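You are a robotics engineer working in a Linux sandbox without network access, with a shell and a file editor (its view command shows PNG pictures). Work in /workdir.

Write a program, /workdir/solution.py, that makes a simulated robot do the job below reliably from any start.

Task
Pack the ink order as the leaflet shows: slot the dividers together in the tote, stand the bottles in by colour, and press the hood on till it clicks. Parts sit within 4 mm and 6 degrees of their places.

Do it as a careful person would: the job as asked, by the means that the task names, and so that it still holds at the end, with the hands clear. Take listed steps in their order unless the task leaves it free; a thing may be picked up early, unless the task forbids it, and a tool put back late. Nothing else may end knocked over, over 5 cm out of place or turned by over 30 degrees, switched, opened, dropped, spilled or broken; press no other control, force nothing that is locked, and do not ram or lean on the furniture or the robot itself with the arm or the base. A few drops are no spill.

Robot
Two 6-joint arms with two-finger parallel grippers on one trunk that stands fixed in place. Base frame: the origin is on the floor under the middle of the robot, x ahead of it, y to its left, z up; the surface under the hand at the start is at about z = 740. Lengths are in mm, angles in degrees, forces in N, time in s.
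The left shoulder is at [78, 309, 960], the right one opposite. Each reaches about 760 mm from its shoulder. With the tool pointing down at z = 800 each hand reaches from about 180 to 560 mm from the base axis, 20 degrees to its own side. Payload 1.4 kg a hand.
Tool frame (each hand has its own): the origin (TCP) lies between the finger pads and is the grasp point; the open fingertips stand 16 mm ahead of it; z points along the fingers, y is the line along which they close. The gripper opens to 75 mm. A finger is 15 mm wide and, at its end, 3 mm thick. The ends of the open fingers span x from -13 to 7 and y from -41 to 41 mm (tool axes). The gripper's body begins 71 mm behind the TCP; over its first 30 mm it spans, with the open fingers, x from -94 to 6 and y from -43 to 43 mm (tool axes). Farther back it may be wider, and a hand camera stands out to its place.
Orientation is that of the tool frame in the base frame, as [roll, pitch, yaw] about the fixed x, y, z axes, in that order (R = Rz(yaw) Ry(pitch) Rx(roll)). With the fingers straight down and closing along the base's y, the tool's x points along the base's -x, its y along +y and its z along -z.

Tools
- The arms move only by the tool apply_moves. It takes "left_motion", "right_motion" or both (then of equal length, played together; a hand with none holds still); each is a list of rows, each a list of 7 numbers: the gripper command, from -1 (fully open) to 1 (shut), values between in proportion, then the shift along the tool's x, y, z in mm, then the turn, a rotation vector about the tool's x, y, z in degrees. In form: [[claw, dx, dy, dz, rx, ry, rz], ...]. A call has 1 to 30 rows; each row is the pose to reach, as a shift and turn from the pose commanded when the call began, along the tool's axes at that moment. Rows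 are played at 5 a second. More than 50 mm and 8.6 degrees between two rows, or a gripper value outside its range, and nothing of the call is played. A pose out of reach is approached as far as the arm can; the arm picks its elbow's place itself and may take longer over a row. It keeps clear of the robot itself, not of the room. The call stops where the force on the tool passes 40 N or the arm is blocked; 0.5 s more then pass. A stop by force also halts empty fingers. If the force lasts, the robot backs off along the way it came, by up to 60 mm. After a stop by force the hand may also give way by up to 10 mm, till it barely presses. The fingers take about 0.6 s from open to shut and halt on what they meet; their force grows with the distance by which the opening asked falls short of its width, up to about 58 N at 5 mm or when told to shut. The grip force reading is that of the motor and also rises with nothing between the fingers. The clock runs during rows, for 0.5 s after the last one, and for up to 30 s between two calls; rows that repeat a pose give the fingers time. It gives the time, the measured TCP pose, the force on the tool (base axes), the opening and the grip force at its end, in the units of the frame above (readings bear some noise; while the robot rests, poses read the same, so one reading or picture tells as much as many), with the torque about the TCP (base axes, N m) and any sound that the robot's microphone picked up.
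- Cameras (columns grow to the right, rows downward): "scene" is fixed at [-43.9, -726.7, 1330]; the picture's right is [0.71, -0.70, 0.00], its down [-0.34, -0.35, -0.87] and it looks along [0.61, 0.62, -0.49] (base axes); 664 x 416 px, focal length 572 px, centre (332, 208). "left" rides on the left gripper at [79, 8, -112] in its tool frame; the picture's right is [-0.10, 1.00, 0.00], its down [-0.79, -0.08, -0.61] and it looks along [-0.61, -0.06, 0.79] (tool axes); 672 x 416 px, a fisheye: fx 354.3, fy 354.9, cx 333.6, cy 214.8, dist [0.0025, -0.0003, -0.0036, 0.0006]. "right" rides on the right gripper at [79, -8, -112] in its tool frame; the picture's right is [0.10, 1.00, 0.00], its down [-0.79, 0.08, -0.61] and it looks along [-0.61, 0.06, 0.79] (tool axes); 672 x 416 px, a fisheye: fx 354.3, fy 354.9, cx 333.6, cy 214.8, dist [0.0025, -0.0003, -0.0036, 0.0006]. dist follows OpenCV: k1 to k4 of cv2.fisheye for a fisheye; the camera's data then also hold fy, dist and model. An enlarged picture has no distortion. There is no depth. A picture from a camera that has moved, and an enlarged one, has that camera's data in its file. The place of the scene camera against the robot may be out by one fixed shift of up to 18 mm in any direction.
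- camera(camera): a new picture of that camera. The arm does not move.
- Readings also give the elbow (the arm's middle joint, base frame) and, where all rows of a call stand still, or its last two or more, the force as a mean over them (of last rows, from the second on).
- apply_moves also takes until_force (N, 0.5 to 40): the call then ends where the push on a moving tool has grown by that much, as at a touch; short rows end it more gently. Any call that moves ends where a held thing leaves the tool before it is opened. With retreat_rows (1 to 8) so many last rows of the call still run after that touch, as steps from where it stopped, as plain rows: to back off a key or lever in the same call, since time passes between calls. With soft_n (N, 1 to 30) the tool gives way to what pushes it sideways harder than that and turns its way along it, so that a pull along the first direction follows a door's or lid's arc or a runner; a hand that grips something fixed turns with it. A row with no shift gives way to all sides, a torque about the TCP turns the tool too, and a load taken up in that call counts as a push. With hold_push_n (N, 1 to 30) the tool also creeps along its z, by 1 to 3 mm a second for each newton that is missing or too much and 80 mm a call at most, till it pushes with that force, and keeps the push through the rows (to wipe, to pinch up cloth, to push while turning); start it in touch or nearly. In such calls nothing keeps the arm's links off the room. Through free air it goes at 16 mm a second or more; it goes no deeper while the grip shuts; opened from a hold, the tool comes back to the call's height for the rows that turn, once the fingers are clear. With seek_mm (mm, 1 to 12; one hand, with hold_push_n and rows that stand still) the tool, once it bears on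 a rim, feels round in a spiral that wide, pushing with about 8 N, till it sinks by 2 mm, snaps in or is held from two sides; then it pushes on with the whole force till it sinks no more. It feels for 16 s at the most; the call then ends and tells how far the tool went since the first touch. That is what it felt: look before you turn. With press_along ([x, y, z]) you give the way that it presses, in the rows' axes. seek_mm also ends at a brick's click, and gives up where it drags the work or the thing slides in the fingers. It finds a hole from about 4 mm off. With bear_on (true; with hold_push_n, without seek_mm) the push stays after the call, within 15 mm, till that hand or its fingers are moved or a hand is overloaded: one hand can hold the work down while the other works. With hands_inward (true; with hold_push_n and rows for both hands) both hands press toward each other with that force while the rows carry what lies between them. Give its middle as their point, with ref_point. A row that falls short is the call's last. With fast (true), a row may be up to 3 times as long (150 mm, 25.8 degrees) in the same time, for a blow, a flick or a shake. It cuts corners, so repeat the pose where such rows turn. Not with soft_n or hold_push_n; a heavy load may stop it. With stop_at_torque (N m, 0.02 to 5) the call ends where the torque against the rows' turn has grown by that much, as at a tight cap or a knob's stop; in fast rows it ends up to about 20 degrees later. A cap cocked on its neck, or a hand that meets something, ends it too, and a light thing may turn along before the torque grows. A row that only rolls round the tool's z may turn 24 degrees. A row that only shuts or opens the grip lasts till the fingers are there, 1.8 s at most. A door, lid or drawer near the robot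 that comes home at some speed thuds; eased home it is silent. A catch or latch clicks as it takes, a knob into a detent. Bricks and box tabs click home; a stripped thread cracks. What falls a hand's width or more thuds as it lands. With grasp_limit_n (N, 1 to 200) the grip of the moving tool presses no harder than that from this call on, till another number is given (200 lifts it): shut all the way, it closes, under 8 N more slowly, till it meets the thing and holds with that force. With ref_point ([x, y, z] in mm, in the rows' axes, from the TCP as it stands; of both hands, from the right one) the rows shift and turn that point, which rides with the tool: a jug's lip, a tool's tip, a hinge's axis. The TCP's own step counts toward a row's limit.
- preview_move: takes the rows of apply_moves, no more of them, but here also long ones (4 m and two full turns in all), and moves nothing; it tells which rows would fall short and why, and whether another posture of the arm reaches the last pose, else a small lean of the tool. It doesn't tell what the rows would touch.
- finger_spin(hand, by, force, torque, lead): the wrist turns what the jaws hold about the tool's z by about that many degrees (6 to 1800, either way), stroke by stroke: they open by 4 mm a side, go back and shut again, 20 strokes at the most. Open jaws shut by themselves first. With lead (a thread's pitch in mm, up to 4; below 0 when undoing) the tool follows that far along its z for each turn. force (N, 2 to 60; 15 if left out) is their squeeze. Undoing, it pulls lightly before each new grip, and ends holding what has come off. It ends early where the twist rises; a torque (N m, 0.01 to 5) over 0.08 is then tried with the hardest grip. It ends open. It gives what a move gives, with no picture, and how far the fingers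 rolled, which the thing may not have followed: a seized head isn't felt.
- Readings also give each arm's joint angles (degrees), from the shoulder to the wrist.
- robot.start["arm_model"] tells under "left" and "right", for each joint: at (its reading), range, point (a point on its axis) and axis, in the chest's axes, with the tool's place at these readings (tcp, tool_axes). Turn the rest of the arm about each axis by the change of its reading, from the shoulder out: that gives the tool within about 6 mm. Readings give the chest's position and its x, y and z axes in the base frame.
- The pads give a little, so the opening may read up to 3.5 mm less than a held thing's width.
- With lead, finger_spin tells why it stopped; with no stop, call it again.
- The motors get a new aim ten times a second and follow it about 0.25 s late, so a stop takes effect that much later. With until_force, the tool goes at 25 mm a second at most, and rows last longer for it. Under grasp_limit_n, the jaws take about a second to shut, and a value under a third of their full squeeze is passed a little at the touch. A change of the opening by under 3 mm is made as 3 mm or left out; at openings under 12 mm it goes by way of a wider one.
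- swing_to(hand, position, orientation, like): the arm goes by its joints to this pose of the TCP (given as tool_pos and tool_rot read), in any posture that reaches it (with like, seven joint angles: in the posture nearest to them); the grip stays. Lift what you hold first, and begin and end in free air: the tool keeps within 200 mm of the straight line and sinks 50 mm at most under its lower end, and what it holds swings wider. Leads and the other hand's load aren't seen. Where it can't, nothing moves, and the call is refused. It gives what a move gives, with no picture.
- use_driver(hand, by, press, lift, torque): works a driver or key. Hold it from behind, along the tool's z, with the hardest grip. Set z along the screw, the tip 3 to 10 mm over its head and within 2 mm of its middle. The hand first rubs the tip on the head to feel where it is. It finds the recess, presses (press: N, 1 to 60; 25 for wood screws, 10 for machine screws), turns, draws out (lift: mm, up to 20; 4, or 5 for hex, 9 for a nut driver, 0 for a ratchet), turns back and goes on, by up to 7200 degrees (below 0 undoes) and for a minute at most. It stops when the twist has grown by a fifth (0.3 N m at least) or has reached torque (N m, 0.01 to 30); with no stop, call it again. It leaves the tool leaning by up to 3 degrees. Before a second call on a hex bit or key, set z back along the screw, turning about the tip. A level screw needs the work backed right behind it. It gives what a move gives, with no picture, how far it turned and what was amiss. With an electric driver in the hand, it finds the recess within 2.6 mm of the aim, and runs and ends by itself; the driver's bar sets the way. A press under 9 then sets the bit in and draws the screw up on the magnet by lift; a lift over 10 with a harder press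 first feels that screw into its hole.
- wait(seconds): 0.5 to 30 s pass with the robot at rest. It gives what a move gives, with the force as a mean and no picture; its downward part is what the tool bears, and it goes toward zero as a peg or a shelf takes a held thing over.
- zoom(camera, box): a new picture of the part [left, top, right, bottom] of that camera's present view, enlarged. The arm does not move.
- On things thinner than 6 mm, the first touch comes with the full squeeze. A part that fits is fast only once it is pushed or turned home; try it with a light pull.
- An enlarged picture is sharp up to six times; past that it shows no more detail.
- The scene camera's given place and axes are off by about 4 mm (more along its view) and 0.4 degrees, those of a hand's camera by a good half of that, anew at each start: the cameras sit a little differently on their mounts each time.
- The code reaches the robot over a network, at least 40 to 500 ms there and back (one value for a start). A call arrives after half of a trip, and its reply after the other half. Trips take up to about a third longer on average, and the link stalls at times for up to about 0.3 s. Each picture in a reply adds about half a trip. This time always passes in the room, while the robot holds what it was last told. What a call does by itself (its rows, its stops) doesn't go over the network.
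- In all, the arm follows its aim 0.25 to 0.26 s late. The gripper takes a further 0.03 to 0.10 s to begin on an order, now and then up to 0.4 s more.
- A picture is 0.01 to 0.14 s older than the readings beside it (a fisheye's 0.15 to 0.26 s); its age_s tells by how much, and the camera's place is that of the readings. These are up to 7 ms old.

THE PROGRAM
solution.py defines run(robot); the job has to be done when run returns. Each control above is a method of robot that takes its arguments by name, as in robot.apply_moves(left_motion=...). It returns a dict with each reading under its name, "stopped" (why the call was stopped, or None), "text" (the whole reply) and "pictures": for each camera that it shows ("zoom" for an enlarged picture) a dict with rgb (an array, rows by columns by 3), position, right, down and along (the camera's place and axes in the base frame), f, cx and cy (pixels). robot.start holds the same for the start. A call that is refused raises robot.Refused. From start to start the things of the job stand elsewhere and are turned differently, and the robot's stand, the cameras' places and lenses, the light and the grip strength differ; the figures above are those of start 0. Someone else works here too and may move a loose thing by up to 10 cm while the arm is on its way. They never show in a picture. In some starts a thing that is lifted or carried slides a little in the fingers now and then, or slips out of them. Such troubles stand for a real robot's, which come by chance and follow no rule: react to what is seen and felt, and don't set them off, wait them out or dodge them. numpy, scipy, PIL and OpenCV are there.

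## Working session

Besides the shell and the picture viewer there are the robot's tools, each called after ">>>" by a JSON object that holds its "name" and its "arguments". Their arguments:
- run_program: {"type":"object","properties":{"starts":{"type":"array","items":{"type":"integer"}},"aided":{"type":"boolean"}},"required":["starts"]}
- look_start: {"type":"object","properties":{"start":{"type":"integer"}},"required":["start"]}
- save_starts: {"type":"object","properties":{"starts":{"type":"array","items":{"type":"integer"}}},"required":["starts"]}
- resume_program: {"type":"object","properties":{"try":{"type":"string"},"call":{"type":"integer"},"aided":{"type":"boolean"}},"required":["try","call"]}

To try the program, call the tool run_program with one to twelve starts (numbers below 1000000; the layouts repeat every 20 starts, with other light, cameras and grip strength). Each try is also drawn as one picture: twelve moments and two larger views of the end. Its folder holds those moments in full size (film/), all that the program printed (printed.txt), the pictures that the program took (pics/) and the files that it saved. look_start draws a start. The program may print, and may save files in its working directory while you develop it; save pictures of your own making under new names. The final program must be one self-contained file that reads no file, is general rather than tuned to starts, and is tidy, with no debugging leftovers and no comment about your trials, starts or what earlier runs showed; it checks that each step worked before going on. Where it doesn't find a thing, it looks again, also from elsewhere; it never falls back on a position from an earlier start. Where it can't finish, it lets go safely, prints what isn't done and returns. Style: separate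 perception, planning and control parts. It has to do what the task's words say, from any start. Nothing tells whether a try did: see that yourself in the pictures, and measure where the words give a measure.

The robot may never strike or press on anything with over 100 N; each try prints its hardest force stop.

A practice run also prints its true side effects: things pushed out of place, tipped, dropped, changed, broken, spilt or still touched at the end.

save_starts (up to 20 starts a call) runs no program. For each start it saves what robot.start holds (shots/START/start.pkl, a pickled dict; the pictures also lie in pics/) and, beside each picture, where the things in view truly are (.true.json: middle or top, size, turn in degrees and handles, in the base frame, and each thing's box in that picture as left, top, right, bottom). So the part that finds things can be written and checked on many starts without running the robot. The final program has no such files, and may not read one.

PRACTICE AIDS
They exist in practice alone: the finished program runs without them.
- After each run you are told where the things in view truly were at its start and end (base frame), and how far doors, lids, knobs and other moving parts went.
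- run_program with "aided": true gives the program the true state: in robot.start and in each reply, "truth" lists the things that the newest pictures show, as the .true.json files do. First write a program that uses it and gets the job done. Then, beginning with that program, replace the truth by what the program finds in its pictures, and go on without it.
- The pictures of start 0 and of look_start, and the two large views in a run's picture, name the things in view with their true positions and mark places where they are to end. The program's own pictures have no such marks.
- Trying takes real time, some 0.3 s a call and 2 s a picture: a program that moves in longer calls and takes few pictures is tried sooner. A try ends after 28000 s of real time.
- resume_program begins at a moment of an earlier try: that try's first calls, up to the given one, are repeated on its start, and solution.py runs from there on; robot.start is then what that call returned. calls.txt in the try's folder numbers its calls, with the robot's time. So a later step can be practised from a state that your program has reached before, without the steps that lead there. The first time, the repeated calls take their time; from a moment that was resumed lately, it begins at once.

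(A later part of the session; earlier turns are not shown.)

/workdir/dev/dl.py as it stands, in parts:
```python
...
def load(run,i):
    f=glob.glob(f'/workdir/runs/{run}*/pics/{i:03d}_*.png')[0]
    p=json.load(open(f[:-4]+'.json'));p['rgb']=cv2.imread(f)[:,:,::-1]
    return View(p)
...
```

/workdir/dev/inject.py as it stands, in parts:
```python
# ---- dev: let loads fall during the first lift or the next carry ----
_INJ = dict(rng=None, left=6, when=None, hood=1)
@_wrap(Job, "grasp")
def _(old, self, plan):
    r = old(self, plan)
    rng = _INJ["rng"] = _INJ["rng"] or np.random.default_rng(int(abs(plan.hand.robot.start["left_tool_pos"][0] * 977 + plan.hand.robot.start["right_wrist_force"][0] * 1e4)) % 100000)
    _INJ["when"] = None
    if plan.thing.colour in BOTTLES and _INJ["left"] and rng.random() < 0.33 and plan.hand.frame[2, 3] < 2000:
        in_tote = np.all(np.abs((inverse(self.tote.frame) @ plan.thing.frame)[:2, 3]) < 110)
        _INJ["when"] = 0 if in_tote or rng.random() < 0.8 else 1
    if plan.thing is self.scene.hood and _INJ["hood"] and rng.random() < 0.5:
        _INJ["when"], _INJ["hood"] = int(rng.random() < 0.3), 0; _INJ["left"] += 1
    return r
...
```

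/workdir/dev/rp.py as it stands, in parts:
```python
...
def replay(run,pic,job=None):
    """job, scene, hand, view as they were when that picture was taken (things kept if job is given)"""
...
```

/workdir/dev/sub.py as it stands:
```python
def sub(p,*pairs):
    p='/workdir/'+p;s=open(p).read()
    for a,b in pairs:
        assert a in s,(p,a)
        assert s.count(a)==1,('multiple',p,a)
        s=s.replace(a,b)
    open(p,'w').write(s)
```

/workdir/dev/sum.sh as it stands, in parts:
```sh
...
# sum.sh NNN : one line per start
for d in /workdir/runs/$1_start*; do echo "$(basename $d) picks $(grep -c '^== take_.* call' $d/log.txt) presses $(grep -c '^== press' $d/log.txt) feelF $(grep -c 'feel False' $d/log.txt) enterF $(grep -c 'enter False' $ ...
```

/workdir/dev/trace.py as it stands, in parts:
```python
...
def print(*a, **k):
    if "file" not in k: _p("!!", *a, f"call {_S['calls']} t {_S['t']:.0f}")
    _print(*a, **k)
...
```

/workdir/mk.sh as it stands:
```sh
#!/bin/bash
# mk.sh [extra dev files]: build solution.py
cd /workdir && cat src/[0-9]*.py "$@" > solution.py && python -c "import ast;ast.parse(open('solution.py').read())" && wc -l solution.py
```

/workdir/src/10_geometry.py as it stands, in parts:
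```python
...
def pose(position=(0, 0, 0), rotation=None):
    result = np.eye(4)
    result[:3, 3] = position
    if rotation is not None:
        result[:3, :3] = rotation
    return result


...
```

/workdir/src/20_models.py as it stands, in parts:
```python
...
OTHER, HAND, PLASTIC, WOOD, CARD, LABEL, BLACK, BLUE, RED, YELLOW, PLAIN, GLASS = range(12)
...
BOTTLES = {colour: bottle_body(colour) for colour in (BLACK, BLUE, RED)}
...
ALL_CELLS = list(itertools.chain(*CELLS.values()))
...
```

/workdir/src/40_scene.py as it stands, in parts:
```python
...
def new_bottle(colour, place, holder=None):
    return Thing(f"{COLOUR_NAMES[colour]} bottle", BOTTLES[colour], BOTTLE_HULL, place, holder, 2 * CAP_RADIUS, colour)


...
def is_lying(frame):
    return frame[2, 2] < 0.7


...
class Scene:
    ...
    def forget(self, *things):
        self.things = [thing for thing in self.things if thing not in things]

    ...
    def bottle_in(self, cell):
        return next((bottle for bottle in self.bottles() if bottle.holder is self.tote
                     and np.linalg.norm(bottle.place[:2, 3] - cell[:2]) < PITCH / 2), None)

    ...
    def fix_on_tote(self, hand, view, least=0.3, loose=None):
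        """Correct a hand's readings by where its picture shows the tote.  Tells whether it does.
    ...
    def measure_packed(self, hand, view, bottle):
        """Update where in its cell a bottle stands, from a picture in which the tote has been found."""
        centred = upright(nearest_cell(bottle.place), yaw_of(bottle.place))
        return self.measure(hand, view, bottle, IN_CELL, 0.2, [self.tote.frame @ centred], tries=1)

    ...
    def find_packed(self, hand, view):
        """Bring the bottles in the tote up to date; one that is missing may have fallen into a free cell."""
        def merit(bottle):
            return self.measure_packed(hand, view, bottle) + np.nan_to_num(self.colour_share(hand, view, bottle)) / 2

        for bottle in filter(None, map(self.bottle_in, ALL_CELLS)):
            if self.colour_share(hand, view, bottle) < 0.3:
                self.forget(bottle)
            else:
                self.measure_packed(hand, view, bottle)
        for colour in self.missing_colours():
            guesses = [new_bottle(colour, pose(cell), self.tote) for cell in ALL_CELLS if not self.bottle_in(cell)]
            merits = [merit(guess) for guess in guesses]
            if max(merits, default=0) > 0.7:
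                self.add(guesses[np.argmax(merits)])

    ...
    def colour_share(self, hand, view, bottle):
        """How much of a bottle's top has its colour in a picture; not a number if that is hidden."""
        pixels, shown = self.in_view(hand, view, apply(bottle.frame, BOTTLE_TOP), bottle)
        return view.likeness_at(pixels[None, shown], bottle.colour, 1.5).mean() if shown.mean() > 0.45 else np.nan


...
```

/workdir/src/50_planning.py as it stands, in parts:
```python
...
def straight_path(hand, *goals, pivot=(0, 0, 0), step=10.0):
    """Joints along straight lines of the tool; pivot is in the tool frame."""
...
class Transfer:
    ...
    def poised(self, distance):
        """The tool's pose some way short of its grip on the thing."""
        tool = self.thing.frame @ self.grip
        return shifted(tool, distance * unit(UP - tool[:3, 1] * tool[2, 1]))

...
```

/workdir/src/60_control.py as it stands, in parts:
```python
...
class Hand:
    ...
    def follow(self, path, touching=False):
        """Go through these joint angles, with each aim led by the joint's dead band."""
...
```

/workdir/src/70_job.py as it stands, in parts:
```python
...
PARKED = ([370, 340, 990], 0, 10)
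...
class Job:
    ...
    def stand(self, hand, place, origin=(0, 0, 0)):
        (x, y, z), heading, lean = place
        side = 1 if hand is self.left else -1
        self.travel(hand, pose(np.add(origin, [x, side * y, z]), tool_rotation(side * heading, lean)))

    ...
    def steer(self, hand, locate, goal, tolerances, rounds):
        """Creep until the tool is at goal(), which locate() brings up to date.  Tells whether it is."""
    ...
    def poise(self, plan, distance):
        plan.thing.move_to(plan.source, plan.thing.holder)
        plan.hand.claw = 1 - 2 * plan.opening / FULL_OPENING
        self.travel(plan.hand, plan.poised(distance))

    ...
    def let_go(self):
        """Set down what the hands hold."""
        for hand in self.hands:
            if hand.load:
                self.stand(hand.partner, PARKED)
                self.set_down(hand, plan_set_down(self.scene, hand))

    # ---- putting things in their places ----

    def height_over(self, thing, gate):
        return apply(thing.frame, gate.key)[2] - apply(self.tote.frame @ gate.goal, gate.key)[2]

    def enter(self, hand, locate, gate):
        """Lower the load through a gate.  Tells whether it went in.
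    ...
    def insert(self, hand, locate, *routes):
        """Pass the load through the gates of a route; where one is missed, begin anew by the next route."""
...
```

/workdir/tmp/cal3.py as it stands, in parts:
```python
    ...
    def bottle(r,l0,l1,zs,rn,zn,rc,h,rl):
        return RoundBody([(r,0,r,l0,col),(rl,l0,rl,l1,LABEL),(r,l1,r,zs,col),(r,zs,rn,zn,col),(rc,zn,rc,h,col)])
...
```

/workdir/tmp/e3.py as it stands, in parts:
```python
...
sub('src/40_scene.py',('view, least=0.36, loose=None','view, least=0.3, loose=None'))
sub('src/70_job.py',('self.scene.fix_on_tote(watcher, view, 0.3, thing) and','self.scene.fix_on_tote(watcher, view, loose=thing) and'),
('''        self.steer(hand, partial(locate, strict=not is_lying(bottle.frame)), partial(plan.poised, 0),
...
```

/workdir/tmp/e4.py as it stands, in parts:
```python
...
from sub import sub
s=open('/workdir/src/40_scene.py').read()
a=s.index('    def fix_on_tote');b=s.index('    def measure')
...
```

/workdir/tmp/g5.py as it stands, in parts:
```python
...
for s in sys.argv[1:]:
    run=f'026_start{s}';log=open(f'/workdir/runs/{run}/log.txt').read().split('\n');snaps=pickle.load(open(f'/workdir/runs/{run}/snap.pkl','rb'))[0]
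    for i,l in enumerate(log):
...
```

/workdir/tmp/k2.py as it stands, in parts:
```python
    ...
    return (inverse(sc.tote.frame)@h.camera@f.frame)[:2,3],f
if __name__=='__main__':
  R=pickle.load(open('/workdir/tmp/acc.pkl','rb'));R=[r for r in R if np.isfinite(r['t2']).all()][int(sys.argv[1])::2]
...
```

```bash
cd /workdir && export OMP_NUM_THREADS=1 && cat dev/dl.py | head -30; cat > tmp/cells.py <<'E'
import sys,re,pickle; sys.path.insert(0,'dev')
from rp import *
import multiprocessing as mp
def one(run):
    L=open(f'runs/{run}/log.txt').read().split('\n'); out=[]; pic=None; pics=[]
    for l in L:
        m=re.search(r'look right pic(\d+)',l)
        if m: pic=int(m.group(1))
        if l.startswith('  packed'): pics.append(pic)
    for p in pics[:9]:
        job,sc,hand,view=replay(run,p)
        if not sc.fix_on_tote(hand,view): continue
        for cell in ALL_CELLS:
            real=sc.bottle_in(cell); keep=list(sc.things)
            if real: sc.forget(real)
            for colour in BOTTLES:
                b=new_bottle(colour,pose(cell),sc.tote)
                s=sc.measure_packed(hand,view,b); c=sc.colour_share(hand,view,b)
                out.append((run,p,cell[:2],colour,real.colour if real else None,s,c))
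            sc.things=keep
    return out
if __name__=='__main__':
    runs=[f'032_start{s}' for s in range(120,132)]+[f'033_start{s}' for s in (132,135,136,137,138,143,144,150,134,146)]
    with mp.Pool(2) as P: R=sum(P.map(one,runs,1),[])
    pickle.dump(R,open('tmp/cells.pkl','wb'))
E
time python tmp/cells.py; cat > tmp/cells2.py <<'E'
import pickle,numpy as np
R=pickle.load(open('tmp/cells.pkl','rb')); np.set_printoptions(precision=2,suppress=True,linewidth=200)
for colour in (6,7,8):
    for kind,f in (('true',lambda r:r[4]==colour),('empty',lambda r:r[4] is None)):
        A=np.array([r[5:] for r in R if r[3]==colour and f(r)],float); m=A[:,0]+np.nan_to_num(A[:,1])/2
        q=[0,1,5,25,50,75,95,99,100]
        print(colour,kind,len(A),'supp',np.percentile(A[:,0],q),'col',np.nanpercentile(A[:,1],q),'merit',np.percentile(m,q))
for r in R:
    if r[4] is None and r[5]+np.nan_to_num(r[6])/2>0.65: print(r)
E
python tmp/cells2.py
```

```text
import glob,json,pickle,sys,time
for _f in sorted(glob.glob('/workdir/src/[0-9]*.py')):
    exec(compile(open(_f).read(),_f,'exec'),globals())
np.set_printoptions(precision=2,suppress=True,linewidth=170)
def load(run,i):
    f=glob.glob(f'/workdir/runs/{run}*/pics/{i:03d}_*.png')[0]
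    p=json.load(open(f[:-4]+'.json'));p['rgb']=cv2.imread(f)[:,:,::-1]
    return View(p)
def draw(view,placed,idx=(0,),s=1,gain=None):
    im=view.rgb[:,:,::-1]
    im=np.clip(255*(im/np.percentile(im,98))**0.8,0,255).astype(np.uint8)
    im=cv2.resize(im,None,fx=s,fy=s,interpolation=cv2.INTER_CUBIC)
    for i in idx:
        e=EdgeSet(view,placed,i,1.5,3.0); sup=e.support(e.moved(placed[i][1]))
        for p,q in zip(e.pixels,sup):
            cv2.circle(im,tuple(int(round(x)) for x in ((p+.5)*s-.5)*8),int(8*(1 if s==1 else 1.3)),(0,255,0) if q>.25 else (0,0,255),-1,cv2.LINE_AA,3)
    return im
def tile(ims,cols,out='/workdir/tmp/a.png',scale=1):
    H=max(i.shape[0] for i in ims);W=max(i.shape[1] for i in ims)
    ims=[np.pad(i,((0,H-i.shape[0]),(0,W-i.shape[1]),(0,0))) for i in ims]
    while len(ims)%cols: ims.append(ims[0]*0)
    im=np.vstack([np.hstack(ims[i:i+cols]) for i in range(0,len(ims),cols)])
    if scale!=1: im=cv2.resize(im,None,fx=scale,fy=scale,interpolation=cv2.INTER_AREA)
    cv2.imwrite(out,im)
def mount(side):
    s=1 if side=='left' else -1
    return pose([79,8*s,-112],nearest_rotation([[-.1*s,1,0],[-.79,-.08*s,-.61],[-.61,-.06*s,.79]]))
def label(im,t):
    cv2.putText(im,t,(3,18),0,.55,(0,255,255),1,cv2.LINE_AA);return im
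def calibrate(make,P,fixed,groups,iters=6,verbose=True):
6 true 406 supp [0.3  0.39 0.44 0.52 0.56 0.61 0.66 0.69 0.71] col [0.44 0.5  0.56 0.72 0.91 0.96 0.99 0.99 0.99] merit [0.59 0.77 0.86 0.94 0.99 1.04 1.08 1.11 1.13]
6 empty 676 supp [0.   0.   0.   0.   0.27 0.33 0.41 0.46 0.54] col [0.03 0.07 0.16 0.24 0.35 0.44 0.6  0.73 0.84] merit [0.   0.03 0.09 0.22 0.44 0.55 0.64 0.7  0.79]
7 true 219 supp [0.3  0.31 0.33 0.39 0.49 0.57 0.63 0.65 0.68] col [0.67 0.69 0.72 0.8  0.85 0.88 0.92 0.93 0.94] merit [0.7  0.73 0.76 0.83 0.9  0.99 1.06 1.08 1.1 ]
7 empty 676 supp [0. 0. 0. 0. 0. 0. 0. 0. 0.] col [0.   0.   0.   0.   0.   0.   0.   0.03 0.06] merit [0.   0.   0.   0.   0.   0.   0.   0.01 0.03]
8 true 91 supp [0.32 0.33 0.4  0.48 0.54 0.59 0.63 0.67 0.67] col [0.41 0.41 0.48 0.58 0.72 0.83 0.97 0.98 0.98] merit [0.54 0.58 0.71 0.78 0.9  1.01 1.08 1.1  1.11]
8 empty 676 supp [0. 0. 0. 0. 0. 0. 0. 0. 0.] col [0.   0.   0.   0.   0.   0.   0.   0.01 0.03] merit [0.   0.   0.   0.   0.   0.   0.   0.01 0.02]
('032_start123', 123, (-50.0, -75.0), 6, None, 0.2635495694821591, np.float32(0.80103725))
('032_start128', 181, (50.0, -75.0), 6, None, 0.3586497748911079, np.float32(0.6843998))
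('032_start129', 146, (50.0, -75.0), 6, None, 0.3730706741323719, np.float32(0.6593334))
('032_start129', 197, (50.0, -75.0), 6, None, 0.33496900655282114, np.float32(0.6944285))
('032_start131', 126, (50.0, -75.0), 6, None, 0.4265495727265102, np.float32(0.48706284))
('033_start132', 137, (0, -75.0), 6, None, 0.29323728160626994, np.float32(0.7266456))
('033_start132', 215, (50.0, -75.0), 6, None, 0.3217549793611711, np.float32(0.6675114))
('033_start135', 144, (50.0, -75.0), 6, None, 0.45007664634623046, np.float32(0.4533163))
('033_start135', 184, (50.0, -75.0), 6, None, 0.44774235739577284, np.float32(0.4499532))
('033_start138', 121, (50.0, -75.0), 6, None, 0.3726986200214005, np.float32(0.6151857))
('033_start138', 179, (50.0, -75.0), 6, None, 0.41905474870684273, np.float32(0.73421705))
('033_start144', 134, (50.0, -25.0), 6, None, 0.4830742622238941, np.float32(0.46343926))
('033_start144', 135, (-50.0, 75.0), 6, None, 0.46731263576364057, np.float32(0.38270772))
('033_start150', 197, (50.0, -75.0), 6, None, 0.3534856479244683, np.float32(0.61996615))
('033_start134', 138, (0, -75.0), 6, None, 0.3549845011537353, np.float32(0.8378818))
('033_start134', 138, (-50.0, -25.0), 6, None, 0.35506829948336766, np.float32(0.7279116))
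('033_start134', 138, (50.0, -25.0), 6, None, 0.3813742823159519, np.float32(0.5945164))
('033_start134', 138, (-50.0, -75.0), 6, None, 0.36042974114850557, np.float32(0.6895427))
('033_start134', 138, (50.0, 75.0), 6, None, 0.4556125379576021, np.float32(0.4340437))
('033_start134', 150, (0, -75.0), 6, None, 0.38180831352444766, np.float32(0.8249629))
('033_start134', 150, (-50.0, -25.0), 6, None, 0.3416093321036291, np.float32(0.7139709))
('033_start134', 150, (50.0, -25.0), 6, None, 0.4129220037660554, np.float32(0.52589387))
('033_start134', 150, (-50.0, -75.0), 6, None, 0.3355243082583466, np.float32(0.6944562))
('033_start146', 157, (-50.0, 75.0), 6, None, 0.4703485560618577, np.float32(0.45624775))
('033_start146', 168, (50.0, -75.0), 6, None, 0.38400384706787244, np.float32(0.5405585))
real	3m16.591s
user	6m9.487s
sys	0m7.742s
```

```bash
cd /workdir && cat > tmp/e.py <<'E'
import sys; sys.path.insert(0,'dev')
from sub import sub
sub('src/40_scene.py',
 ('''            if max(merits, default=0) > 0.7:
''','''            if max(merits, default=0) > (0.82 if colour == BLACK else 0.5):     # an empty cell is dark, too
'''))
sub('src/70_job.py',
 ('''        self.stand(hand.partner, PARKED)
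        self.poise(plan, 45)
        self.steer(hand, locate, partial(plan.poised, 40), [9, 9, 12, 4, 4, 4], 2)
''','''        self.stand(hand.partner, PARKED)
        if is_lying(bottle.frame):      # take aim from over the standing ones, and go straight down between them
            self.poise(plan, 120)
            self.steer(hand, partial(locate, strict=False), partial(plan.poised, 115), [9, 9, 12, 4, 4, 4], 2)
            hand.follow(straight_path(hand, plan.poised(100), plan.poised(45)))
        else:
            self.poise(plan, 45)
        self.steer(hand, locate, partial(plan.poised, 40), [9, 9, 12, 4, 4, 4], 2)
'''))
E
python tmp/e.py && awk 'length>120{print FILENAME": "FNR}' src/*.py; for s in 135 137 143 144 150 132; do echo "=== $s"; grep -n "^!!\|stopped\|heard\|reach" runs/033_start$s/log.txt | sed 's/dq.*\] b/b/; s/Setback with the [a-z]* bottles: //' | grep -v "slipped" | cut -c1-170; done; dev/sum.sh 033 | cut -c1-90
```

```text
=== 135
508:!! inject black bottle row 10 of 13
753:!! inject black bottle row 7 of 13
981:!! inject blue bottle row 4 of 13
1026:!! inject blue bottle row 2 of 13
1072:!! inject blue bottle row 8 of 13
1320:!! inject black bottle row 3 of 13
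2613:!! inject hood row 4 of 13
2705:    play left c819 t1693 n5 b47 z136.1 F[-0 -0 14] w0.0  heard: snap
2716:!! The order is packed. call 825 t 1713
2717:!! calls 825 t 1713.1 cpu 369 call 825 t 1713
=== 137
453:!! inject black bottle row 1 of 13
771:!! inject black bottle row 3 of 13
1004:!! inject blue bottle row 1 of 3
1072:!! inject blue bottle row 5 of 13
1209:!! inject blue bottle row 1 of 13
1356:!! inject blue bottle row 10 of 13
1417:    play left c427 t791 n6 b52 z43.8 F[-1 2 -0] w38.1  left hand out of reach, approached as far as the arm can: row 4 (row 4: the arm would meet the robot's body; s
1420:    play left c429 t792 n5 b52 z43.8 F[-1 2 1] w38.1  left hand out of reach, approached as far as the arm can: row 1 (row 1: the arm would meet the robot's body; sh
1424:    play left c431 t793 n5 b51 z43.9 F[-1 2 -0] w38.1  left hand out of reach, approached as far as the arm can: row 1 (row 1: the arm would meet the robot's body; s
1428:    play left c433 t794 n5 b52 z43.9 F[-1 2 0] w38.1  left hand out of reach, approached as far as the arm can: row 1 (row 1: the arm would meet the robot's body; sh
2397:!! inject hood row 8 of 13
2485:    play left c793 t1485 n5 b45 z129.8 F[1 -1 12] w0.0  heard: snap
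2496:!! The order is packed. call 799 t 1503
2497:!! calls 799 t 1502.6 cpu 338 call 799 t 1503
=== 143
1043:!! inject blue bottle row 1 of 3
1076:!! inject blue bottle row 5 of 13
1289:!! inject blue bottle row 7 of 13
1487:!! inject blue bottle row 7 of 19
1797:!! inject red bottle row 3 of 13
2070:!! inject red bottle row 1 of 3
2313:    play right c723 t1428 n5 b43 z134.0 F[-0 -0 11] w0.0  heard: snap
2324:!! The order is packed. call 729 t 1446
2325:!! calls 729 t 1446.5 cpu 329 call 729 t 1446
=== 144
1182:!! inject blue bottle row 3 of 13
1475:!! inject blue bottle row 6 of 13
1560:!! inject red bottle row 1 of 13
1796:!! inject red bottle row 6 of 13
1947:!! inject red bottle row 1 of 18
2098:!! inject red bottle row 5 of 13
2451:!! inject hood row 1 of 13
2543:    play right c751 t1511 n5 b47 z133.3 F[-0 0 10] w0.0  heard: snap
2554:!! The order is packed. call 757 t 1530
2555:!! calls 757 t 1529.9 cpu 348 call 757 t 1530
=== 150
741:!! inject black bottle row 1 of 13
991:!! inject blue bottle row 1 of 3
1389:!! inject black bottle row 1 of 3
1500:!! inject red bottle row 8 of 13
1702:!! inject red bottle row 1 of 3
1833:!! inject red bottle row 4 of 15
2236:    play right c722 t1669 n5 b44 z126.8 F[-1 -1 10] w0.0  heard: snap
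2247:!! The order is packed. call 728 t 1689
2248:!! calls 728 t 1689.0 cpu 378 call 728 t 1689
=== 132
544:!! inject black bottle row 9 of 25
644:!! inject black bottle row 2 of 13
904:!! inject black bottle row 7 of 21
990:!! inject black bottle row 8 of 13
1386:!! inject blue bottle row 1 of 3
2005:!! inject red bottle row 1 of 3
2323:!! inject hood row 4 of 12
2419:    play left c735 t1337 n5 b43 z129.0 F[1 -1 16] w0.0  heard: snap
2430:!! The order is packed. call 741 t 1355
2431:!! calls 741 t 1355.0 cpu 347 call 741 t 1355
033_start132 picks 27 presses 1 feelF 0 enterF 0 seatF 0 steerF 1 | Setback with the black
033_start133 picks 22 presses 0 feelF 0 enterF 0 seatF 0 steerF 0 | Setback with the black
033_start134 picks 24 presses 0 feelF 0 enterF 0 seatF 0 steerF 0 | Setback with the black
033_start135 picks 35 presses 1 feelF 0 enterF 0 seatF 0 steerF 2 | Setback with the black
033_start136 picks 28 presses 1 feelF 0 enterF 0 seatF 0 steerF 0 | Setback with the blue 
033_start137 picks 35 presses 1 feelF 0 enterF 0 seatF 0 steerF 2 | Setback with the black
033_start138 picks 28 presses 1 feelF 0 enterF 0 seatF 0 steerF 0 | Setback with the blue 
033_start139 picks 16 presses 0 feelF 0 enterF 0 seatF 0 steerF 0 | Setback with the black
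033_start143 picks 30 presses 1 feelF 0 enterF 0 seatF 0 steerF 1 | Setback with the blue 
033_start144 picks 31 presses 1 feelF 0 enterF 0 seatF 0 steerF 3 | Setback with the blue 
033_start146 picks 26 presses 0 feelF 0 enterF 0 seatF 0 steerF 1 | Setback with the black
033_start150 picks 30 presses 1 feelF 0 enterF 0 seatF 0 steerF 1 | Setback with the black
```

```bash
cd /workdir && sed -i 's/left=6, when/left=4, when/; s/rng.random() < 0.33/rng.random() < 0.28/; s/_INJ\["when"\] = 0 if in_tote or rng.random() < 0.8 else 1/_INJ["when"] = None if in_tote else 0 if rng.random() < 0.88 else 1/' dev/inject.py && ./mk.sh dev/trace.py dev/inject.py
```

```text
2506 solution.py
```

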